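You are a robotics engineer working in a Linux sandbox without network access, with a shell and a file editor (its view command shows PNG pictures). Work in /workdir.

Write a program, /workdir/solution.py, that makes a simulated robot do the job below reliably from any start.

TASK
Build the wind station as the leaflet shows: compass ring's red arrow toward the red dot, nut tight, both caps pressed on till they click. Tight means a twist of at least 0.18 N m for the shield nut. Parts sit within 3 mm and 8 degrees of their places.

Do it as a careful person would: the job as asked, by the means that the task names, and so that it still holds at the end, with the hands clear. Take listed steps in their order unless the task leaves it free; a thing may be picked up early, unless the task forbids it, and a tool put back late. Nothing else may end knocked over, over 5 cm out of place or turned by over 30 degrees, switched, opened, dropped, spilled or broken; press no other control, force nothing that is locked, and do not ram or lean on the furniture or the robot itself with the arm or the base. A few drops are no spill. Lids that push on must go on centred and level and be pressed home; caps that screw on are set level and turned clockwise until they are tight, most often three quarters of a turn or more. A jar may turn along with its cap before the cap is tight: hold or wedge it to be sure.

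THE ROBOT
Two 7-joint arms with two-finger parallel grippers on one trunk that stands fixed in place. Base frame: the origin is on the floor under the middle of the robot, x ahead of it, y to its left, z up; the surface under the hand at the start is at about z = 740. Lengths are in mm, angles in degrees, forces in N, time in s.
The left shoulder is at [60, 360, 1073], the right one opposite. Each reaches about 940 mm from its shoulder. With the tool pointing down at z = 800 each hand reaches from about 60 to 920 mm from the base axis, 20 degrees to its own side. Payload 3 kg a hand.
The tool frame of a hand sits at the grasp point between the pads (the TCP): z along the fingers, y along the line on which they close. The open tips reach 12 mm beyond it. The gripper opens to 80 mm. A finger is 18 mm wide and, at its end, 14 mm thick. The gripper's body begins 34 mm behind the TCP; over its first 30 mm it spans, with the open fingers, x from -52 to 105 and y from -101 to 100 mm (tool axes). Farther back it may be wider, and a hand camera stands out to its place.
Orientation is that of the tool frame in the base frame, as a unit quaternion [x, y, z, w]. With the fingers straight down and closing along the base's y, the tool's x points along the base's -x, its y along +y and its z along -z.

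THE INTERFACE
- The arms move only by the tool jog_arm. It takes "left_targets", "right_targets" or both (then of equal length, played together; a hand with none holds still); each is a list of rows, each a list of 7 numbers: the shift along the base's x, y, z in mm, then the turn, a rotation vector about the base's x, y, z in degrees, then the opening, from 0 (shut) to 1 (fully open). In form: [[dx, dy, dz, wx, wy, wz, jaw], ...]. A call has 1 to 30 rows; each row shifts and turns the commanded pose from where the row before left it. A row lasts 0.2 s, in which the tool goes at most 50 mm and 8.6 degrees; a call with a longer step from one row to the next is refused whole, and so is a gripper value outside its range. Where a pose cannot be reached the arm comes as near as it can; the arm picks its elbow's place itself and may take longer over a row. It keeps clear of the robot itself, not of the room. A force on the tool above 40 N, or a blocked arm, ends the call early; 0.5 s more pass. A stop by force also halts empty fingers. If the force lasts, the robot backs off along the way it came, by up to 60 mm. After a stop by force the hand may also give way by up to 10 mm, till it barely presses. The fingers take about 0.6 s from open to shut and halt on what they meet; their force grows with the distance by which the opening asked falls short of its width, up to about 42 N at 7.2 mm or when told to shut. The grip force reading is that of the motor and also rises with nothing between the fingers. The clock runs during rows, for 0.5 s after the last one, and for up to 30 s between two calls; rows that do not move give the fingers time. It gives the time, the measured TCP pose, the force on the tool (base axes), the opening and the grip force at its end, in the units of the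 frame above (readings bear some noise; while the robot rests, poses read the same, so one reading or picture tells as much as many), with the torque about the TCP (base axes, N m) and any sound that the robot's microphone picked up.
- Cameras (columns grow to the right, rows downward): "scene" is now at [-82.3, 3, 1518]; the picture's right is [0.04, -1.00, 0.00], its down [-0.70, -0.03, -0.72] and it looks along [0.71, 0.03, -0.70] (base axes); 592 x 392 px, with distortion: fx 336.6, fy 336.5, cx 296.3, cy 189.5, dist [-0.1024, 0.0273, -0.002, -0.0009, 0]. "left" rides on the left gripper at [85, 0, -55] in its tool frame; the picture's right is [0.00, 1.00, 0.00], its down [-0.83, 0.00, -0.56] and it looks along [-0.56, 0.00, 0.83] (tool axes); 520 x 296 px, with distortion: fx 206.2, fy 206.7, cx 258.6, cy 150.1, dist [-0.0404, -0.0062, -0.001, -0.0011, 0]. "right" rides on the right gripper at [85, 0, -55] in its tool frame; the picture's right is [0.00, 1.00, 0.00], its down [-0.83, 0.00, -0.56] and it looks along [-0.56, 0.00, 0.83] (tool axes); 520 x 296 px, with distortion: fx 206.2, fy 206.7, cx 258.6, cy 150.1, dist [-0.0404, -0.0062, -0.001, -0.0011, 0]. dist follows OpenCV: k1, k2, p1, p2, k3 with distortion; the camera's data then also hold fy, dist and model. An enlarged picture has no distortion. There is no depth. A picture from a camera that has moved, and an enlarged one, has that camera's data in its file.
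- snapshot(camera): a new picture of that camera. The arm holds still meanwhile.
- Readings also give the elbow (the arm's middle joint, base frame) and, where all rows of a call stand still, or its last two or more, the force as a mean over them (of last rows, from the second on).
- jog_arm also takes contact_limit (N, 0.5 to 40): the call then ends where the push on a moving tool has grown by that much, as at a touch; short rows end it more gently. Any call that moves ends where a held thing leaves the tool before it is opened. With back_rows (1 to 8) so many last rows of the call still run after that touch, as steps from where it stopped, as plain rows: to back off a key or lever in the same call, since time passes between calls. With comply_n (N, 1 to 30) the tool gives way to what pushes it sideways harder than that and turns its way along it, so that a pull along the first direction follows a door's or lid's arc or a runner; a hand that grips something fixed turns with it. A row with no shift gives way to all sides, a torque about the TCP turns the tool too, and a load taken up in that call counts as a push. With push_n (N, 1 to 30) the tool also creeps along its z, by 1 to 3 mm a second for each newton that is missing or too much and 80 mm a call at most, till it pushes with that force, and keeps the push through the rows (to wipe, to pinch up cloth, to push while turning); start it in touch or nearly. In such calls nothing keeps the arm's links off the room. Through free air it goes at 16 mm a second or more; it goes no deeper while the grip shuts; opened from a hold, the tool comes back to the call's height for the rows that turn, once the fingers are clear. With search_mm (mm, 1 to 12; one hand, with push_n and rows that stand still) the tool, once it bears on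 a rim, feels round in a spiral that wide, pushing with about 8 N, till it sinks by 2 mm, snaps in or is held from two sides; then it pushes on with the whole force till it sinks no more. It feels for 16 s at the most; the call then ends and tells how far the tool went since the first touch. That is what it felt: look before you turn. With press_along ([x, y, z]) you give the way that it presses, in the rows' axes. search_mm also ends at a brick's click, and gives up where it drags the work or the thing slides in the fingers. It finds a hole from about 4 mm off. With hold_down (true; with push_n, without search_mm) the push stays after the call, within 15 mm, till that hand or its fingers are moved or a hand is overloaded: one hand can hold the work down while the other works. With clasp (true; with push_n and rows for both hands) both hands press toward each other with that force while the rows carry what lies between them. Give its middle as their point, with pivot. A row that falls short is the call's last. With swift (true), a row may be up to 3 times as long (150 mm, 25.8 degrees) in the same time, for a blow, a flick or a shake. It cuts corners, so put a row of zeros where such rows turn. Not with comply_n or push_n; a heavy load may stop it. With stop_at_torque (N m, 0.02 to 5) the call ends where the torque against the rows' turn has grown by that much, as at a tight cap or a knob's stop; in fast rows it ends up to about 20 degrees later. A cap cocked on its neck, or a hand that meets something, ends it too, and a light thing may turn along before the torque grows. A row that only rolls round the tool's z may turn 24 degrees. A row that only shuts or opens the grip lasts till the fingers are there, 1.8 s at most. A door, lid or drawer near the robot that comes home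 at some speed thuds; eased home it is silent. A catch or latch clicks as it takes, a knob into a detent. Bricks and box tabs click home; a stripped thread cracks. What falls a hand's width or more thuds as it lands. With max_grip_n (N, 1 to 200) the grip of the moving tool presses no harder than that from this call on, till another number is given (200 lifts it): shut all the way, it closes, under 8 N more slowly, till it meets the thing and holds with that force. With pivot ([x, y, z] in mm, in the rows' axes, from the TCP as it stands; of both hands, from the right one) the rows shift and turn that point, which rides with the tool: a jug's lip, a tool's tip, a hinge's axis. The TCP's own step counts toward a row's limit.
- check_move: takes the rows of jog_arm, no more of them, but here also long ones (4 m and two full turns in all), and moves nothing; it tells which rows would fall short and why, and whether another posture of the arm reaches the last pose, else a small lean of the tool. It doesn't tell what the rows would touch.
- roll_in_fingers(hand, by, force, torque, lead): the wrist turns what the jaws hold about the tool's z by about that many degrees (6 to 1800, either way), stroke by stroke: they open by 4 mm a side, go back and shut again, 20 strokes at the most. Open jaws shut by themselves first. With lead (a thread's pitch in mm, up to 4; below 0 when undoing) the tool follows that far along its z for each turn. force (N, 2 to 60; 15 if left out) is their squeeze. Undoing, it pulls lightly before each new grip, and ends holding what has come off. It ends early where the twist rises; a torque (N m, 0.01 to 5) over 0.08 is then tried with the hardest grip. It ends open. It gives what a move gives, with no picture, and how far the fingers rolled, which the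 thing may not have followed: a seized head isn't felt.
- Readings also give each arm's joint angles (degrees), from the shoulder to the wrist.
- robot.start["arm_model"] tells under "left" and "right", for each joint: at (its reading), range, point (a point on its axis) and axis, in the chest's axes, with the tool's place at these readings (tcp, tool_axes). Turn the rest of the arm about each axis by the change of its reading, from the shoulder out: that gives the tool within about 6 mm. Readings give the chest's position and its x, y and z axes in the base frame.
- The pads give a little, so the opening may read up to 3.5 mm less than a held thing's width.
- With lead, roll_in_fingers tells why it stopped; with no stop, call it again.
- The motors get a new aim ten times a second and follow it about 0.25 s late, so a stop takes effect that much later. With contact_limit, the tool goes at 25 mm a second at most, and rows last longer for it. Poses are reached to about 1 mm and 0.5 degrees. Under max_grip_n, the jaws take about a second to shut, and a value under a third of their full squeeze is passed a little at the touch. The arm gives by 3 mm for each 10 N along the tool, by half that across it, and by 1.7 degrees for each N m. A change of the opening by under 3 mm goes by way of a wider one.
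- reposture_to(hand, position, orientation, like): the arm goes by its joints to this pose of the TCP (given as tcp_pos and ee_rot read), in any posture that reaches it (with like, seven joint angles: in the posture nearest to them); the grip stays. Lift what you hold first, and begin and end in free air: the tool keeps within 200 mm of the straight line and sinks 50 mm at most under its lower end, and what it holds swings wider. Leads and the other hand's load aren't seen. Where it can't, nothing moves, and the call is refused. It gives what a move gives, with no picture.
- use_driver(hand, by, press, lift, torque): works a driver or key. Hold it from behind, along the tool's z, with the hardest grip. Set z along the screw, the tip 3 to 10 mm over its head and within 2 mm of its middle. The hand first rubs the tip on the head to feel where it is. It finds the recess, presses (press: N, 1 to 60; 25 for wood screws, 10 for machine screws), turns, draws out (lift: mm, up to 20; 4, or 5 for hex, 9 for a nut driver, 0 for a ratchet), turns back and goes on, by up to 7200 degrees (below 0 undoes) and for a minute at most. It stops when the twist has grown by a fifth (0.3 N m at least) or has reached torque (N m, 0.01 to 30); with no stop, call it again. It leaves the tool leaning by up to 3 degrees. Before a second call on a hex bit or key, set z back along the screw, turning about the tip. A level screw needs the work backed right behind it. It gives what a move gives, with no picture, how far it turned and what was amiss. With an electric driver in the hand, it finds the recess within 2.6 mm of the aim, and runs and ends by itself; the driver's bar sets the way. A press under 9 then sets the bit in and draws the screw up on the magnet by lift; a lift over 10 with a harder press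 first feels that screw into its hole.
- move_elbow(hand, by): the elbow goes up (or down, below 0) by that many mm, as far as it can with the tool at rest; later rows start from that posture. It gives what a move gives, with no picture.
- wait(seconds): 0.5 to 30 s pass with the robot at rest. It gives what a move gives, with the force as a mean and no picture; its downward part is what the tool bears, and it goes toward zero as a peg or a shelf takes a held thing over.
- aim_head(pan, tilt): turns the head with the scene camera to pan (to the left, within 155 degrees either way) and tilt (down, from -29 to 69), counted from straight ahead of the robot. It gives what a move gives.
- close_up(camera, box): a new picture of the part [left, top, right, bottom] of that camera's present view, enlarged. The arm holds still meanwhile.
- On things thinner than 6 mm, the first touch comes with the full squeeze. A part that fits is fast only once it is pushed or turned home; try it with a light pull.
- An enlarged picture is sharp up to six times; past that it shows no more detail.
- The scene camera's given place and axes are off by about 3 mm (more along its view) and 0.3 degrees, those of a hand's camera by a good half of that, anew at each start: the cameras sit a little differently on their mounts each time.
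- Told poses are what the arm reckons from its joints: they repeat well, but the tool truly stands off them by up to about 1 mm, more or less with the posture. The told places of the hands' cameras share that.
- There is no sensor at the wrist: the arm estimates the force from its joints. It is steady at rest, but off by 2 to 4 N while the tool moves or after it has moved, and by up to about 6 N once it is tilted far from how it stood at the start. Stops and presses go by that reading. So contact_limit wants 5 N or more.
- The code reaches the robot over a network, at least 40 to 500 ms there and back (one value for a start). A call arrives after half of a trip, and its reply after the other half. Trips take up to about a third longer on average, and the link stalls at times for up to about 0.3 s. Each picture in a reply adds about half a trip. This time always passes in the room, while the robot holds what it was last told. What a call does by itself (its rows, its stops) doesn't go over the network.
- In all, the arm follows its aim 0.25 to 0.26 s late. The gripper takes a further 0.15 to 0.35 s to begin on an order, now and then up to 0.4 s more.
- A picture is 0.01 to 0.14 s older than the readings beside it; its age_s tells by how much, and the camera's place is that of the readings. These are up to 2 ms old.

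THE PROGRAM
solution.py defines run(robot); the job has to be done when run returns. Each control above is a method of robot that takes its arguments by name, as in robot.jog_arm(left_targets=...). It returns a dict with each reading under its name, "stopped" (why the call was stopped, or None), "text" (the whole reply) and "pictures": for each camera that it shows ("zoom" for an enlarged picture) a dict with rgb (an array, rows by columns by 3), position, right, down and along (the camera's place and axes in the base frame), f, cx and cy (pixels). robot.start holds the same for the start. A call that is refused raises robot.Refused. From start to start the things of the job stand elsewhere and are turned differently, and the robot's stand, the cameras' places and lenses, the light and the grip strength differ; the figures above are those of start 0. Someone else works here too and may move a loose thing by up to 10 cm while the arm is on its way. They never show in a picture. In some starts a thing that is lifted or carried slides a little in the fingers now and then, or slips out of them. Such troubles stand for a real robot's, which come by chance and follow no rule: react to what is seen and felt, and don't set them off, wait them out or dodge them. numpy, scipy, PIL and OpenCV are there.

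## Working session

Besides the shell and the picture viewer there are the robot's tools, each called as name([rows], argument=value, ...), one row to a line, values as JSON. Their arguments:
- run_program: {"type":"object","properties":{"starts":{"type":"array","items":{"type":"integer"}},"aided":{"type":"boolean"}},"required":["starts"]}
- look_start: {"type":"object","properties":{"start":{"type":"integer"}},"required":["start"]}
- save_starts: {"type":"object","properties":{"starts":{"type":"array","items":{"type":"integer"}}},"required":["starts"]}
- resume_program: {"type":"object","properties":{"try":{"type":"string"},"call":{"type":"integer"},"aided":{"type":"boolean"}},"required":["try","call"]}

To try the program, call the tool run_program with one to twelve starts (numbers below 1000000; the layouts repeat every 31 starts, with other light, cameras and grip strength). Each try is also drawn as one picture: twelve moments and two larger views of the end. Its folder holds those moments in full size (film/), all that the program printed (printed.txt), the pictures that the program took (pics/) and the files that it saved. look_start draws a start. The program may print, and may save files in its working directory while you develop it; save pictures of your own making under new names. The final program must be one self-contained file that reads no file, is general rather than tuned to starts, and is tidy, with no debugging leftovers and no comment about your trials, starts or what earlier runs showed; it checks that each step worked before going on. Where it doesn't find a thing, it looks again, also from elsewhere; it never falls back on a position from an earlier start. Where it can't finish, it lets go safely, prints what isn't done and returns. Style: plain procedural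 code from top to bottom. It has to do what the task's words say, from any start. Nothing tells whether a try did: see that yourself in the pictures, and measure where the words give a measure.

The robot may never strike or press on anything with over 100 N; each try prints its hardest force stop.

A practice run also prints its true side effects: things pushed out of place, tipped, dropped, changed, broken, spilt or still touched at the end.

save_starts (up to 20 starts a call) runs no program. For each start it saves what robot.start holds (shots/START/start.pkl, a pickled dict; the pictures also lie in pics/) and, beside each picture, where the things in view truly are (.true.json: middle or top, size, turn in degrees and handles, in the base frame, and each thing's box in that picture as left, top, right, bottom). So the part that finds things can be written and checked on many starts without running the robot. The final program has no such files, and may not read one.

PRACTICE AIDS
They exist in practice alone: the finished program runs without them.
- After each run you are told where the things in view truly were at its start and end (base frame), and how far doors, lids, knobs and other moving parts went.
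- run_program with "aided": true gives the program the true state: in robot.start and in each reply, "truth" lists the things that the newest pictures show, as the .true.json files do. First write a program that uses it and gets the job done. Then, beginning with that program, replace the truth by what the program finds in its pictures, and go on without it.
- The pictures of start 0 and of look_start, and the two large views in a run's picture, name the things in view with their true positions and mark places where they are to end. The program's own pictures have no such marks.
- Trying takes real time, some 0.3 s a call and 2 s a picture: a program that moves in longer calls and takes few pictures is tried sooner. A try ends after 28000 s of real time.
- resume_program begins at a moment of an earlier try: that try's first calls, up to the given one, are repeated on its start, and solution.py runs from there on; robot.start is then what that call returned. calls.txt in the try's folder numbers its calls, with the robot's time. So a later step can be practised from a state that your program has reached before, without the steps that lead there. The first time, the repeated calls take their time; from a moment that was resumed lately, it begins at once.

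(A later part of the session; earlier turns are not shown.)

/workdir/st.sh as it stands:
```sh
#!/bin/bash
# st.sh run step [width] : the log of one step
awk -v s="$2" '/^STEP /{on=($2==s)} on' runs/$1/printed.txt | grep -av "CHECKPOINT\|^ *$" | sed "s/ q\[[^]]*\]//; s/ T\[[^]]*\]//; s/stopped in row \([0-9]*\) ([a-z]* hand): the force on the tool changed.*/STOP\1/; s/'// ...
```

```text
 TROUBLES [(13, 'a move of the left hand was stopped in row 8 (left hand): the held thing left the tool; th')] step 26

start 53: the program ran to its end; ended at 1109 s after 500 calls; force stops 0; side effects: none; picture: runs/036_start53/film.png
truly, at the start (base frame, mm): spindle bearing middle [615.0, 58.0, 753.0], turned -85.0 degrees; spindle bearing middle [619.0, 8.0, 753.0], turned -85.0 degrees; rotor hub middle [689.0, 170.0, 752.0], turned -91.0 degrees; wind scoop middle [637.0, 271.0, 775.0], turned 92.0 degrees; wind scoop middle [712.0, 273.0, 775.0], turned 91.0 degrees; wind scoop middle [787.0, 275.0, 775.0], turned 91.0 degrees; compass ring middle [638.0, -188.0, 745.0], turned -68.0 degrees; vane hub middle [645.0, -344.0, 752.0], turned -109.0 degrees; vane tail middle [954.0, -375.0, 785.0], turned -80.0 degrees; vane pointer middle [893.0, -374.0, 768.0], turned -80.0 degrees; shield plate middle [704.0, 71.0, 751.0], turned -87.0 degrees; shield plate middle [732.0, -43.0, 751.0], turned -90.0 degrees; shield plate middle [730.0, -163.0, 751.0], turned -89.0 degrees; shield roof middle [801.0, -318.0, 751.0], turned -72.0 degrees; spindle cap middle [623.0, -42.0, 758.0], turned -85.0 degrees; spindle cap middle [628.0, -92.0, 758.0], turned -85.0 degrees
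truly, at the end (base frame, mm): spindle bearing middle [829.0, 101.0, 809.0], turned -67.0 degrees; spindle bearing middle [829.0, -169.0, 809.0], turned -121.0 degrees; rotor hub middle [834.0, 103.0, 825.0], turned 30.0 degrees; wind scoop middle [882.0, 124.0, 836.0], turned 30.0 degrees; wind scoop middle [784.0, 135.0, 836.0], turned 150.0 degrees; wind scoop middle [823.0, 44.0, 836.0], turned -90.0 degrees; compass ring middle [829.0, -169.0, 783.0], turned 90.0 degrees; vane hub middle [829.0, -169.0, 825.0], turned -91.0 degrees; vane tail middle [828.0, -227.0, 846.0], turned -91.0 degrees; vane pointer middle [830.0, -123.0, 829.0], turned 89.0 degrees; shield plate middle [829.0, -34.0, 812.0], turned -103.0 degrees; shield plate middle [829.0, -34.0, 794.0], turned -91.0 degrees; shield plate middle [829.0, -34.0, 776.0], turned -90.0 degrees; shield roof middle [829.0, -34.0, 830.0], turned -58.0 degrees; spindle cap middle [830.0, 101.0, 846.0], turned -70.0 degrees; spindle cap middle [829.0, -169.0, 846.0], turned -40.0 degrees
99.8, 980.1] F[-0.9, 0.8, 0.6] T[-0.37, 0.08, 0.1] w45.9 g0 q[-18, -10, 0, 145, 0, 45, -128] {'seconds': 0.5} 
CHECKPOINT end clock 1108.4












































































































































































































































































































































































































































































































































































































































































































































































































































































































































































































































































































































































































































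















































































































































































































































































































































































































































































































































































































































































































































































































































































































































































































































































































































 TROUBLES [(14, 'the vane hub is not where it was')] step 26

start 54: the program ran to its end; ended at 1117 s after 481 calls; force stops 0; side effects: none; picture: runs/036_start54/film.png
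truly, at the start (base frame, mm): spindle bearing middle [643.0, 82.0, 753.0], turned -95.0 degrees; spindle bearing middle [638.0, 32.0, 753.0], turned -95.0 degrees; rotor hub middle [660.0, 155.0, 752.0], turned -90.0 degrees; wind scoop middle [645.0, 296.0, 775.0], turned 76.0 degrees; wind scoop middle [718.0, 278.0, 775.0], turned 76.0 degrees; wind scoop middle [791.0, 259.0, 775.0], turned 76.0 degrees; compass ring middle [648.0, -157.0, 745.0], turned -38.0 degrees; vane hub middle [632.0, -286.0, 752.0], turned -75.0 degrees; vane tail middle [935.0, -397.0, 785.0], turned -89.0 degrees; vane pointer middle [875.0, -386.0, 768.0], turned -89.0 degrees; shield plate middle [726.0, 74.0, 751.0], turned -87.0 degrees; shield plate middle [724.0, -22.0, 751.0], turned -90.0 degrees; shield plate middle [737.0, -130.0, 751.0], turned -89.0 degrees; shield roof middle [756.0, -290.0, 751.0], turned -62.0 degrees; spindle cap middle [634.0, -18.0, 758.0], turned -95.0 degrees; spindle cap middle [629.0, -68.0, 758.0], turned -95.0 degrees
truly, at the end (base frame, mm): spindle bearing middle [831.0, 104.0, 809.0], turned -90.0 degrees; spindle bearing middle [830.0, -166.0, 809.0], turned -132.0 degrees; rotor hub middle [826.0, 106.0, 825.0], turned 149.0 degrees; wind scoop middle [883.0, 126.0, 836.0], turned 29.0 degrees; wind scoop middle [785.0, 138.0, 836.0], turned 149.0 degrees; wind scoop middle [823.0, 47.0, 836.0], turned -91.0 degrees; compass ring middle [830.0, -166.0, 783.0], turned 90.0 degrees; vane hub middle [830.0, -166.0, 825.0], turned -91.0 degrees; vane tail middle [830.0, -225.0, 846.0], turned -91.0 degrees; vane pointer middle [831.0, -120.0, 829.0], turned 89.0 degrees; shield plate middle [831.0, -31.0, 812.0], turned -102.0 degrees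; shield plate middle [831.0, -31.0, 794.0], turned -90.0 degrees; shield plate middle [830.0, -31.0, 776.0], turned -90.0 degrees; shield roof middle [831.0, -31.0, 830.0], turned -48.0 degrees; spindle cap middle [831.0, 104.0, 846.0], turned -80.0 degrees; spindle cap middle [830.0, -166.0, 846.0], turned -50.0 degrees
 is built.
 1117.0 r wai [479.6, -499.8, 979.8] F[-0.1, 0.6, -0.6] T[-0.14, 0.08, 0.12] w46.0 g0 q[-40, -11, 22, 145, 6, 46, -133] {'seconds': 0.5} 
CHECKPOINT end clock 1117.0











































































































































































































































































































































































































































































































































































































































































































































































































































































































































































































































































































































































































































































































































































































































































































































































































































































































































































































































































































































































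
















































































































































































































































































































































































































 TROUBLES None step 26
```

```bash
cd /workdir && ./st.sh 036_start43 24 150 | head -60; echo ------; ./st.sh 036_start47 24 150 | head -80; grep -E "nut is tight|clicked" runs/036_*/printed.txt | cut -c1-140
```

```text
STEP 24 align_hub [left,scoop,0,120]
986.3 l [818.0,128.4,865.3] F[-0.4,0.6,-1.0] w31.7 g0  
988.0 l [819.4,128.0,851.2] F[-0.6,1.0,0.1] w31.7 g0 {cl9} STOP6
Trouble with turning the rotor as the leaflet shows: a move of the left hand was STOP6
989.1 l wai [818.6,128.3,851.1] F[-0.5,0.9,1.2] w31.7 g0 {seconds: 0.5} 
991.7 l [818.3,127.8,929.3] F[-1.5,0.5,-0.6] w45.8 g0 {max_grip_n: 200} 
994.7 l [479.8,499.8,979.8] F[-1.0,-0.3,-1.2] w45.8 g0  
1001.1 r [759.1,-165.8,903.4] F[-1.6,0.9,0.6] w80.1 g0  
1002.8 r [758.8,-30.6,903.5] F[-0.2,0.8,1.3] w80.1 g0  
FIT 159 beam 0.72 [830.88 -32.09 738.10 | y-90.3 p0.0 r0.0] d=[-3.2,-0.9,0.0,0.0,0.0,-0.3] none
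FIT 160 beam 0.62 [830.61 -32.00 738.31 | y-90.2 p0.0 r0.0] d=[-0.3,0.1,0.2,0.0,0.0,0.1] none
FIT 161 beam 0.62 [830.61 -32.00 738.31 | y-90.2 p0.0 r0.0] d=[-0.3,0.1,0.2,0.0,0.0,0.1] none
1007.8 r [479.4,-499.5,979.9] F[-0.4,-0.1,-0.7] w80.1 g0  
1013.0 l [760.6,104.2,909.8] F[-0.7,-1.5,0.0] w79.8 g0  
FIT 162 rotor hub 0.71 [829.68 102.73 811.31 | y80.6 p0.0 r0.0] d=[-0.4,-0.2,0.0,0.0,0.0,0.2] none
1020.8 l [480.4,501.5,979.6] F[-1.2,0.8,-0.7] w79.8 g0  
1025.0 r [758.9,-167.3,911.4] F[-1.8,0.0,0.6] w80.1 g0  
FIT 163 vane hub 0.78 [828.28 -167.28 811.31 | y-0.7 p0.0 r0.0] d=[-0.0,-0.2,0.0,0.0,0.0,-0.1] none
STOCK 164 2 [(tray,[630.0,-0.0],0.0),(scoop rack,[881.0,266.0],0.0)]
STOCK 165 1 [(vane rack,[792.0,-357.0],0.0)]
STOCK 166 0 []
1037.8 r [480.7,-499.9,980.8] F[-0.6,-1.1,-0.3] w80.1 g0  
1043.0 l [803.0,94.2,863.9] F[-1.8,0.5,-1.4] w31.5 g0  
1045.9 l [803.8,93.8,832.6] F[-1.9,0.8,-0.1] w31.5 g0 {cl9} 
1049.1 l [805.0,116.3,832.8] F[-1.7,-1.0,-0.2] w19.5 g0  
1051.5 l [805.0,116.4,898.0] F[-0.1,0.7,-2.1] w31.5 g0  
FIT 167 rotor hub 0.58 [831.71 101.70 811.31 | y30.3 p0.0 r0.0] d=[2.0,-1.0,0.0,0.0,0.0,0.5] none
1053.8 l wai [805.0,116.4,897.9] F[-0.1,0.4,-2.0] w31.5 g0 {seconds: 0.5} 
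------
STEP 24 align_hub [left,scoop,0,120]
1003.6 r [480.0,-499.9,979.4] F[0.4,0.6,0.1] w49.9 g0  
1007.9 l [818.2,129.6,866.9] F[-1.3,-1.2,0.8] w32.1 g0  
1010.1 l [818.7,130.4,835.6] F[-1.5,0.0,1.1] w32.1 g0 {cl9} 
1012.7 l [805.6,119.4,835.7] F[-2.0,-1.2,1.2] w19.1 g0  
1014.9 l [805.0,119.7,900.8] F[-1.8,-0.8,1.3] w32.1 g0  
FIT 153 rotor hub 0.66 [829.24 104.53 813.83 | y146.4 p0.0 r0.0] d=[-0.3,-0.9,0.0,0.0,0.0,-3.6] none
1017.8 l [806.0,119.8,867.5] F[-0.1,-1.1,0.9] w32.1 g0  
1020.1 l [806.0,120.1,836.0] F[-1.9,-0.9,1.1] w32.1 g0 {cl9} 
1021.7 l [805.2,118.6,836.0] F[-1.8,-0.1,1.8] w19.1 g0  
1023.9 l [805.5,118.7,900.1] F[-3.2,-0.6,1.3] w32.1 g0  
FIT 154 rotor hub 0.47 [829.25 104.76 813.83 | y146.5 p0.0 r0.0] d=[0.0,0.2,0.0,0.0,0.0,-3.5] none
1026.7 l [805.9,119.9,867.5] F[-1.1,-0.2,0.7] w32.1 g0  
1029.0 l [805.9,119.3,835.5] F[-1.2,-0.5,1.1] w32.1 g0 {cl9} 
1030.8 l [805.4,118.7,835.7] F[-0.7,-1.1,1.6] w19.1 g0  
1033.2 l [805.2,118.7,900.8] F[-1.6,0.0,0.0] w32.1 g0  
FIT 155 rotor hub 0.45 [829.13 104.52 813.83 | y145.9 p0.0 r0.0] d=[-0.1,-0.2,0.0,0.0,0.0,-4.0] none
1036.0 l [806.0,120.4,867.3] F[-1.7,-1.2,1.9] w32.1 g0  
1038.2 l [806.3,120.1,835.6] F[-2.5,1.1,1.9] w32.1 g0 {cl9} 
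1039.8 l [805.4,118.4,835.6] F[-0.9,0.3,1.8] w19.1 g0  
1042.2 l [805.3,118.4,900.3] F[-0.3,-0.8,1.8] w32.1 g0  
FIT 156 rotor hub 0.45 [829.11 105.03 813.83 | y146.4 p0.0 r0.0] d=[-0.0,0.5,0.0,0.0,0.0,-3.5] none
1045.1 l [805.7,120.0,867.2] F[-0.6,-0.8,1.2] w32.1 g0  
1047.4 l [806.0,119.9,835.3] F[-0.5,-0.3,0.7] w32.1 g0 {cl9} 
1049.2 l [805.0,119.1,835.4] F[-1.0,1.1,1.3] w19.1 g0  
1051.6 l [805.2,119.1,899.9] F[-1.2,-1.5,1.4] w32.1 g0  
FIT 157 rotor hub 0.43 [829.11 105.45 813.83 | y145.9 p0.0 r0.0] d=[0.0,0.4,0.0,0.0,0.0,-4.0] none
1054.3 l [806.3,121.3,867.6] F[-0.9,0.0,1.7] w32.1 g0  
1056.5 l [806.2,121.0,835.6] F[-1.6,-1.4,1.1] w32.1 g0 {cl9} 
1058.3 l [805.3,119.1,835.7] F[-1.2,-0.4,1.7] w19.1 g0  
1060.6 l [805.1,119.4,900.4] F[-1.3,-1.4,0.8] w32.1 g0  
FIT 158 rotor hub 0.56 [828.74 104.67 813.83 | y146.5 p0.0 r0.0] d=[-0.4,-0.8,0.0,0.0,0.0,-3.4] none
Trouble with turning the rotor as the leaflet shows: the rotor hub does not stay where it is turned
1063.5 l wai [805.0,119.3,900.4] F[-1.1,-0.6,0.9] w32.1 g0 {seconds: 0.5} 
1065.4 l [805.0,119.2,929.9] F[-1.4,0.1,2.3] w46.2 g0 {max_grip_n: 200} 
1066.4 r [480.1,-499.7,979.5] F[-0.3,2.5,-1.9] w64.0 g0 {max_grip_n: 200} 
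1069.8 l [479.9,500.1,979.9] F[-0.6,0.4,0.7] w46.2 g0  
1077.3 l [758.8,105.5,910.7] F[-2.8,-2.5,0.6] w80.1 g0  
FIT 159 rotor hub 0.79 [828.93 104.92 813.83 | y-93.0 p0.0 r0.0] d=[-0.0,0.0,0.0,0.0,0.0,0.0] none
1084.9 l [480.5,500.8,980.6] F[-1.9,0.3,-0.1] w80.1 g0  
1088.9 r [761.3,-164.7,909.9] F[-0.8,1.8,-1.5] w80.1 g0  
FIT 160 vane hub 0.73 [830.45 -164.52 813.83 | y0.7 p0.0 r0.0] d=[2.1,0.1,0.0,0.0,0.0,-0.4] none
STOCK 161 2 [(tray,[607.0,-33.0],0.0),(scoop rack,[801.0,274.0],0.0)]
STOCK 162 1 [(vane rack,[846.0,-311.0],0.0)]
STOCK 163 0 []
1097.9 r wai [761.4,-165.1,910.1] F[-0.7,2.2,-1.7] w80.1 g0 {seconds: 0.5} 
runs/036_start43/printed.txt:The nut is tight: it stands fast under 0.87 N m.
runs/036_start43/printed.txt:A cap has clicked home.
runs/036_start43/printed.txt:A cap has clicked home.
runs/036_start44/printed.txt:The nut is tight: it stands fast under 0.46 N m.
runs/036_start44/printed.txt:A cap has clicked home.
runs/036_start44/printed.txt:A cap has clicked home.
runs/036_start45/printed.txt:The nut is tight: it stands fast under 0.86 N m.
runs/036_start45/printed.txt:A cap has clicked home.
runs/036_start45/printed.txt:A cap has clicked home.
runs/036_start46/printed.txt:The nut is tight: it stands fast under 0.63 N m.
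runs/036_start46/printed.txt:A cap has clicked home.
runs/036_start46/printed.txt:A cap has clicked home.
runs/036_start47/printed.txt:The nut is tight: it stands fast under 0.40 N m.
runs/036_start47/printed.txt:A cap has clicked home.
runs/036_start47/printed.txt:A cap has clicked home.
runs/036_start48/printed.txt:The nut is tight: it stands fast under 0.56 N m.
runs/036_start48/printed.txt:A cap has clicked home.
runs/036_start48/printed.txt:A cap has clicked home.
runs/036_start49/printed.txt:The nut is tight: it stands fast under 0.49 N m.
runs/036_start49/printed.txt:A cap has clicked home.
runs/036_start49/printed.txt:A cap has clicked home.
runs/036_start50/printed.txt:The nut is tight: it stands fast under 0.66 N m.
runs/036_start50/printed.txt:A cap has clicked home.
runs/036_start50/printed.txt:A cap has clicked home.
runs/036_start51/printed.txt:The nut is tight: it stands fast under 0.45 N m.
runs/036_start51/printed.txt:A cap has clicked home.
runs/036_start51/printed.txt:A cap has clicked home.
runs/036_start52/printed.txt:The nut is tight: it stands fast under 0.44 N m.
runs/036_start52/printed.txt:A cap has clicked home.
runs/036_start52/printed.txt:A cap has clicked home.
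runs/036_start53/printed.txt:The nut is tight: it stands fast under 0.54 N m.
runs/036_start53/printed.txt:A cap has clicked home.
runs/036_start53/printed.txt:A cap has clicked home.
runs/036_start54/printed.txt:The nut is tight: it stands fast under 0.54 N m.
runs/036_start54/printed.txt:A cap has clicked home.
runs/036_start54/printed.txt:A cap has clicked home.
```

```bash
cd /workdir && ls src && wc -l src/* && grep -n "def " src/g_build.py
```

```text
a_geom.py
b_models.py
c_fit.py
d_robot.py
e_survey.py
f_handle.py
g_build.py
h_stray.py
i_run.py
y_debug.py
   177 src/a_geom.py
   105 src/b_models.py
   178 src/c_fit.py
   205 src/d_robot.py
   170 src/e_survey.py
   343 src/f_handle.py
   206 src/g_build.py
   410 src/h_stray.py
   144 src/i_run.py
   214 src/y_debug.py
  2152 total
6:def twist_borne(job, hand, arc):
16:def tighten(job, hand):
49:def clicks_home(job, hand):
67:def on_hub(job, hub):
71:def turn_hub(job, hand, hub, yaw, within):
95:def free_socket(job, hand, hub):
108:def in_rack(job, rack):
116:def end_grips(hand, rack, head):
126:def rack_grips(job, hand, rack):
135:def plan_slide(job, hand, rack, enough):
161:def come_to_rack(job, hand, rack, grip, gap):
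168:def leave_rack(job, hand, rack, gap, pose):
175:def slide_rack(job, hand, rack, enough):
182:def fetch_rack(job, hand, rack, part, seat):
189:def return_rack(job, hand, kind):
201:def align_hub(job, hand, kind, yaw, period):
```

```bash
cd /workdir && cat src/g_build.py && cat src/i_run.py
```

```text
# ---------------------------------------------------------------- nut and caps

NUT_START, NUT_HOME, NUT_TWIST = 109.0, 101.5, 0.18


def twist_borne(job, hand, arc):
    """Turns the nut in short steps. Gives the twist on it if it stood fast, forcing the fingers apart; else 0."""
    idle, widths, twists = job["now"][hand + "_wrist_torque"][2], [], []
    for pose in arc:
        reply = play(job, hand, [pose], [0], max_grip_n=28)
        widths.append(reply[hand + "_width"])
        twists.append(reply[hand + "_wrist_torque"][2] - idle)
    return max(twists) if max(widths - np.minimum.accumulate(widths)) > 0.65 else 0


def tighten(job, hand):
    """Turns the nut down stroke by stroke, till it sits on the roof and has stood fast twice."""
    nut, = of_kind(job["mounted"], "shield nut")
    point, fast = GRIPS["shield nut"][0][0], []
    for stroke in range(70):
        axis = nut["pose"][:3, 3]
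        arc = [shift(*axis) @ grip_pose(point, outward(job, hand, axis) - 8.2 * step, 38) for step in range(-9, 10)]
        arc = [pose for pose in arc if ease(job, hand, pose) > 2 and spare_reach(job, hand, pose) > 18]
        if stroke == 0:
            travel(job, hand, raised(arc[0], 35), FULL_GAP)
        if stroke % 5 == 0 or fast:
            change = follow(job, hand, [nut], 4, (2, 2, 2, 0, 0, 0))
            displace(without(station(job), nut), shift(*change[:2, 3]))
            arc = [change @ pose for pose in arc]
        to_go = nut["pose"][2, 3] - job["beam"]["pose"][2, 3] - NUT_HOME
        if len(fast) == 2:
            break
        move(job, hand, arc[0], gap=38, stride=10)
        settle(job, hand, arc[0], 1.1)
        arc[0] = job["aim"][hand]
        if to_go < 1.2 or stroke > 45 or fast:
            twist = twist_borne(job, hand, arc)
            if twist > NUT_TWIST:
                fast.append(twist)
        else:
            play(job, hand, arc, [0] * len(arc))
    move(job, hand, raised(job["aim"][hand], 35), gap=38, stride=15, max_grip_n=200)
    if len(fast) < 2 or to_go > 2.5:
        raise Mishap("the nut does not come tight on the roof")
    print(f"The nut is tight: it stands fast under {max(fast):.2f} N m.")
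    measure_beam(job)


def clicks_home(job, hand):
    """Presses the held cap down till it clicks; if nothing is heard, a light pull tells whether it is fast."""
    for force in (13, 18, 23):
        if not job["clicked"]:
            press(job, hand, force)
    if job["clicked"]:
        print("A cap has clicked home.")
        return True
    feel(job, hand, raised(job["aim"][hand], 2))
    return bool(feel(job, hand, raised(job["aim"][hand], 14), stride=2, contact_limit=7))


# ---------------------------------------------------------------- hubs and racks

# How far a rack may be shifted outward and twisted before it is slid along its length, in order of choice.
SIDESTEPS = [(0, 0), (12, 0), (12, 6), (24, 0), (24, 6), (24, 12), (30, 18), (0, -6), (-12, -12), (-15, 0), (-30, 0)]


def on_hub(job, hub):
    return [hub] + [thing for thing in job["mounted"] if HUB.get(thing["kind"]) == hub["kind"]]


def turn_hub(job, hand, hub, yaw, within):
    """Turns a hub to the yaw by straddling the socket on the robot's side, or the tail's fin, and leading it round."""
    period = LOOKS[hub["kind"]][1]
    for _ in range(6):
        axis, by = hub["pose"][:3, 3], wrapped(yaw - yaw_of(hub["pose"]))
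        if abs(by) < within:
            return
        azimuth, best = outward(job, hand, axis), 180 - np.clip(by / 2, -30, 30)
        first = best + wrapped(yaw_of(hub["pose"]) - azimuth - best, period)
        last = np.clip(first + by, 85, 275)
        by_fin = any(abs(wrapped(yaw_of(tail["pose"]) - azimuth - first)) < 45
                     for tail in of_kind(on_hub(job, hub), "tail"))
        spot, gap = ([82, 0, 57], 7) if by_fin else ([26, 0, 14], 19.5)
        arc = [leaning(axis + carried(turn(z=azimuth + angle), spot), azimuth, 14) @ turn(z=-angle) @ shift(z=-8)
               for angle in np.linspace(first, last, int(abs(last - first) / 7) + 2)]
        travel(job, hand, raised(arc[0], 32), 32)
        move(job, hand, arc[0], stride=5, contact_limit=9)
        play(job, hand, arc + arc[-1:] * 2, [gap] * (len(arc) + 2))
        move(job, hand, raised(arc[-1], 65), gap=32, stride=15)
        displace(on_hub(job, hub), about(axis, last - first))
        follow(job, hand, on_hub(job, hub), 3, (2, 2, 0, 0, 0, 5), range(-period // 2, period // 2, 5))
    raise Mishap(f"the {hub['kind']} does not stay where it is turned")


def free_socket(job, hand, hub):
    """The seat of an empty socket that faces away from the arm; the hub is turned if none does."""
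    options = []
    for angle in range(0, 360, LOOKS[hub["kind"]][1]):
        socket = turn(z=angle) @ shift(SOCKET_X, 0, SOCKET_Z)
        seat = hub["pose"] @ socket
        if all(length(seat[:2, 3] - thing["pose"][:2, 3]) > 10 for thing in on_hub(job, hub)):
            options.append((wrapped(outward(job, hand, seat[:3, 3]) + 12 * SIDE[hand] - yaw_of(seat)), socket))
    by, socket = min(options, key=lambda option: abs(option[0]))
    turn_hub(job, hand, hub, yaw_of(hub["pose"]) + by, 22)
    return hub["pose"] @ socket


def in_rack(job, rack):
    """The parts that stand in the rack, nearest first."""
    spots = [(carried(inverse(rack["pose"]), thing["pose"][:3, 3]), thing) for thing in job["things"]
             if HOLDER.get(thing["kind"]) == rack["kind"]]
    return [thing for (x, y, z), thing in sorted(spots, key=lambda entry: entry[0][0])
            if abs(x) < MODELS[rack["kind"]]["high"][0] and abs(y) < 8 and z > 25]


def end_grips(hand, rack, head):
    """Tool poses in a rack's frame, one finger on its near end and one behind the head at x = head; with their gaps."""
    end = -MODELS[rack["kind"]]["high"][0]
    for lean in (10, 15, 20, 25, 30, 34):
        span, sine, cosine = head + 6.4 - end, np.sin(np.radians(lean)), np.cos(np.radians(lean))
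        drop = (span * sine + 7) / cosine
        gap = span * cosine + drop * sine
        yield leaning([end, 0, 41 - drop], 0, lean) @ shift(gap / 2, 0, -12) @ turn(z=-90 * SIDE[hand]), gap


def rack_grips(job, hand, rack):
    """The free grips by which a rack can be slid: by its end and its first part, or else by its sides."""
    parts, half, pose = in_rack(job, rack), MODELS[rack["kind"]]["high"][0], rack["pose"]
    by_end = end_grips(hand, rack, carried(inverse(pose), parts[0]["pose"][:3, 3])[0]) if parts else []
    by_sides = [(grip_pose((x, 25), 0, lean), 45) for x in np.linspace(8 - half, half - 8, 5) for lean in (5, 20, 34)]
    return [(grip, gap) for grips, touched in ((by_end, parts), (by_sides, [])) for grip, gap in grips
            if clearance(hand_bodies(pose @ grip, gap + 12), obstacles(job, rack, *touched)) > 2]


def plan_slide(job, hand, rack, enough):
    """The least slide of a rack that is enough, which is a test on the change of its pose.

    Gives the tool in the rack's frame, its gap, and the rack's poses aside of where it stands and at the end.
    """
    group, start, grips = [rack] + in_rack(job, rack), rack["pose"], rack_grips(job, hand, rack)
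    home = job["homes"].setdefault(rack["kind"], start)
    drawn = carried(inverse(start), home[:3, 3])[0]
    limits = [(body, min(clearance(as_bodies(group), [body]) - 1.5, 6)) for body in obstacles(job, *group)]
    for aside, twist in SIDESTEPS:
        line = home @ shift(y=aside * SIDE[hand]) @ turn(z=-twist * SIDE[hand])
        usable = [(grip, gap) for grip, gap in grips
                  if gap < 66 and min(ease(job, hand, pose @ grip) for pose in (start, line @ shift(-drawn))) > 4]
        for (grip, gap), step in itertools.product(usable[:1], (15, -15)):
            for way in np.arange(drawn, 320 if step > 0 else -30, step):
                end = line @ shift(-way)
                moving = as_bodies(group, end @ inverse(start)) + hand_bodies(end @ grip, gap + 12)
                overhang = TABLE_FRONT - carried(end, MODELS[rack["kind"]]["corners"])[:, 0].min()
                touches = any(clearance(moving, [body]) < limit for body, limit in limits)
                if touches or overhang > 20 or ease(job, hand, end @ grip) < 2:
                    break
                if enough(end @ inverse(start)):
                    return grip, gap, line @ shift(-drawn), end
    raise Mishap(f"the {rack['kind']} cannot be slid as far as needed")


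def come_to_rack(job, hand, rack, grip, gap):
    travel(job, hand, raised(rack["pose"] @ grip, 70), FULL_GAP)
    follow(job, hand, [rack] + in_rack(job, rack), 10, (5, 5, 0, 0, 0, 5), range(-8, 9, 2))
    move(job, hand, raised(rack["pose"] @ grip, 35), gap=gap + 12)
    move(job, hand, rack["pose"] @ grip, stride=5, contact_limit=9)


def leave_rack(job, hand, rack, gap, pose):
    group = [rack] + in_rack(job, rack)
    displace(group, pose @ inverse(rack["pose"]))
    move(job, hand, raised(job["aim"][hand], 70), gap=gap + 12, stride=15)
    follow(job, hand, group, 18, (5, 5, 0, 0, 0, 5), range(-14, 15, 2))


def slide_rack(job, hand, rack, enough):
    grip, gap, beside, end = plan_slide(job, hand, rack, enough)
    come_to_rack(job, hand, rack, grip, gap)
    move(job, hand, beside @ grip, end @ grip, gap=gap - 3, stride=10)
    leave_rack(job, hand, rack, gap, end)


def fetch_rack(job, hand, rack, part, seat):
    """Slides a rack to where the hand can take the part out of it."""
    tools = [upright(part["pose"]) @ plan["grip"] for plan in grip_plans(job, hand, part, seat) if plan["at seat"] > 7]
    bodies = obstacles(job, rack, *in_rack(job, rack))
    slide_rack(job, hand, rack, lambda change: any(merit(job, hand, change @ tool, 27, bodies) > 6.5 for tool in tools))


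def return_rack(job, hand, kind):
    """Pushes an emptied rack back along its length to where it stood."""
    for rack in of_kind(job["things"], kind):
        way = carried(inverse(rack["pose"]), job["homes"].get(kind, rack["pose"])[:3, 3])[0]
        if way > 20:
            end, head = rack["pose"] @ shift(way), 30 - MODELS[kind]["high"][0]
            grip, gap = max(end_grips(hand, rack, head), key=lambda option: min(ease(job, hand, end @ option[0]), 6))
            come_to_rack(job, hand, rack, grip, gap)
            move(job, hand, end @ grip, gap=gap, stride=10)
            leave_rack(job, hand, rack, gap, end)


def align_hub(job, hand, kind, yaw, period):
    """Turns a hub till an arm of the kind points along the beam as in the leaflet."""
    for arm in of_kind(job["mounted"], kind)[:1]:
        hub, = of_kind(job["mounted"], HUB[kind])
        by = wrapped(yaw_of(job["beam"]["pose"]) + yaw - yaw_of(arm["pose"]), period)
        turn_hub(job, hand, hub, yaw_of(hub["pose"]) + by, 3)
# ---------------------------------------------------------------- the leaflet

# For each kind: the height of its seat over the table, and by how much it is higher when it meets its pin or socket.
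SEATS = {"shield plate": (25, 86), "shield roof": (79, 32), "shield nut": (NUT_START, 7), "compass ring": (38, 28),
         "bearing": (66, 42), "rotor hub": (73, 35), "vane hub": (73, 35), "cap": (98, 10)}
PLATE_PITCH = 18.0


def fetch(job, hand, kind, seat):
    """Gets a part of the kind into the fingers; one that has strayed comes first. Gives the seat, turned to suit."""
    for _ in range(4):
        parts = of_kind(job["things"], kind)
        parts.sort(key=lambda part: length(part["pose"][:3, 3] - job["shoulder"][hand]))
        parts = [part for part in parts if part["doubted"]][:1] or (parts[-1:] if kind in HUB else parts)
        if not parts:
            raise Mishap(f"no {kind} is in sight")
        if tilt_of(parts[0]["pose"]) < 7:
            for rack in of_kind(job["things"], HOLDER.get(kind)):
                if not without(parts, *in_rack(job, rack)) and choose_grip(job, [hand], parts, seat)["merit"] < 3:
                    fetch_rack(job, hand, rack, parts[0], seat)
            if choose_grip(job, [hand, OTHER[hand]], parts, seat)["merit"] > 1:
                return pick(job, hand, parts, seat)
        if take_stray(job, hand, parts[0], seat) and kind in HUB:
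            return best_seat(job, seat)
        if not examine(job, kind, lay_down(job, SIDE[hand])):
            break
    raise Mishap(f"the {kind} does not lie as it was set down")


def seat_load(job, seat, entry, hub):
    """Brings the load home to its seat, lining it up anew if it jams. Gives the seat as it was last seen."""
    kind, hand = job["load"]["kind"], job["load"]["hand"]
    top, short = 70 if kind == "compass ring" else entry, 3 * (kind == "cap")
    for _ in range(3):
        seat = line_up(job, seat, top, hub)
        job["offered"] = {"kind": kind, "hand": hand, "entry": entry,
                          "pose": inverse((hub or job["beam"])["pose"]) @ seat}
        seat = hover(job, seat, top)
        job["clicked"] = False
        if lower(job, raised(seat, short), entry - short) and (kind != "cap" or clicks_home(job, hand)):
            return seat
        move(job, hand, at_level(job["aim"][hand], (seat @ inverse(job["load"]["held"]))[2, 3] + top + 13), stride=6)
    raise Mishap(f"the {kind} does not go down to its seat")


def mount(job, hand, kind, number=1):
    """Puts the part of that kind and number in its place: on the middle rod, or on the post on the hand's side."""
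    if len(of_kind(job["mounted"], kind)) == number:
        return
    post, hub = 0 if kind.startswith("shield") else -POST_X * SIDE[hand], None
    if kind in HUB:
        hub, = of_kind(job["mounted"], HUB[kind])
        seat, entry = free_socket(job, hand, hub), PEG
    else:
        below = PLATE_PITCH * (number - 1) * (kind == "shield plate")
        seat = job["beam"]["pose"] @ shift(post, 0, SEATS[kind][0] + below) @ turn(z=-90)
        entry = SEATS[kind][1] - below
    seat = fetch(job, hand, kind, seat)
    hand = job["load"]["hand"]
    part = {"kind": kind, "pose": seat_load(job, seat, entry, hub)}
    release(job)
    if not (kind == "cap" and job["clicked"] or is_seated(job, hand, part)):
        raise Mishap(f"the {kind} does not sit in its place")
    take_as_mounted(job, part)
    if hub or kind in HUB.values():
        follow(job, hand, on_hub(job, hub or part), 3, (1, 1, 0, 0, 0, 5), range(-30, 31, 5))


STEPS = [
    ("setting up the left camera", calibrate, "left"),
    ("setting up the right camera", calibrate, "right"),
    ("finding the parts", survey),
    ("the first plate", mount, "right", "shield plate", 1),
    ("the second plate", mount, "right", "shield plate", 2),
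    ("the third plate", mount, "right", "shield plate", 3),
    ("the roof", mount, "right", "shield roof"),
    ("setting on the nut", mount, "right", "shield nut"),
    ("tightening the nut", tighten, "right"),
    ("the compass ring", mount, "right", "compass ring"),
    ("the vane's bearing", mount, "right", "bearing", 1),
    ("the rotor's bearing", mount, "left", "bearing", 2),
    ("the rotor hub", mount, "left", "rotor hub"),
    ("the vane hub", mount, "right", "vane hub"),
    ("the vane's cap", mount, "right", "cap", 1),
    ("the rotor's cap", mount, "left", "cap", 2),
    ("the first scoop", mount, "left", "scoop", 1),
    ("the second scoop", mount, "left", "scoop", 2),
    ("the third scoop", mount, "left", "scoop", 3),
    ("the tail", mount, "right", "tail"),
    ("the pointer", mount, "right", "pointer"),
]
TIDYING = [
    ("putting the scoops' rack back", return_rack, "left", "scoop rack"),
    ("putting the vane's rack back", return_rack, "right", "vane rack"),
    ("turning the rotor as the leaflet shows", align_hub, "left", "scoop", 0, 120),
    ("turning the vane as the leaflet shows", align_hub, "right", "pointer", 180, 360),
]


# ---------------------------------------------------------------- the whole job

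TRIES = 7


def let_go(job):
    """Draws back the empty hands, sets down what is still held, and parks the arms."""
    if job["load"] and not holds(job, job["load"]):
        job["load"] = None
    for hand in SIDE:
        aim = job["aim"][hand] = tool_pose(job, hand)
        if job["load"] and job["load"]["hand"] == hand:
            feel(job, hand, at_level(aim, TABLE + 150), stride=8)
        else:
            back = aim @ shift(z=-70 * (tilt_of(aim) < 150 and aim[2, 3] > HIGH))
            gap = opening_for(job["now"][hand + "_width"])
            feel(job, hand, at_level(back, HIGH), gap=gap, stride=15, max_grip_n=200)
    if job["load"]:
        lay_down(job, SIDE[job["load"]["hand"]])
    for hand in SIDE:
        park(job, hand)


def attempt(job, name, action, *arguments):
    """Does a step; after a mishap it lets go, looks at everything anew and tries again. Tells whether it got done."""
    for tries in range(TRIES):
        try:
            if tries and action is not let_go:
                let_go(job)
                if job["beam"]:
                    survey(job)
            action(job, *arguments)
            return True
        except (Mishap, job["robot"].Refused) as trouble:
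            print(f"Trouble with {name}: {trouble}")
    return False


def run(robot):
    job = connect(robot)
    left_over = list(STEPS)
    while left_over and attempt(job, *left_over[0]):
        del left_over[0]
    left_over += [step for step in TIDYING + [("clearing the hands", let_go)] if not attempt(job, *step)]
    print("Not done: " + ", ".join(step[0] for step in left_over) if left_over else "The wind station is built.")
```

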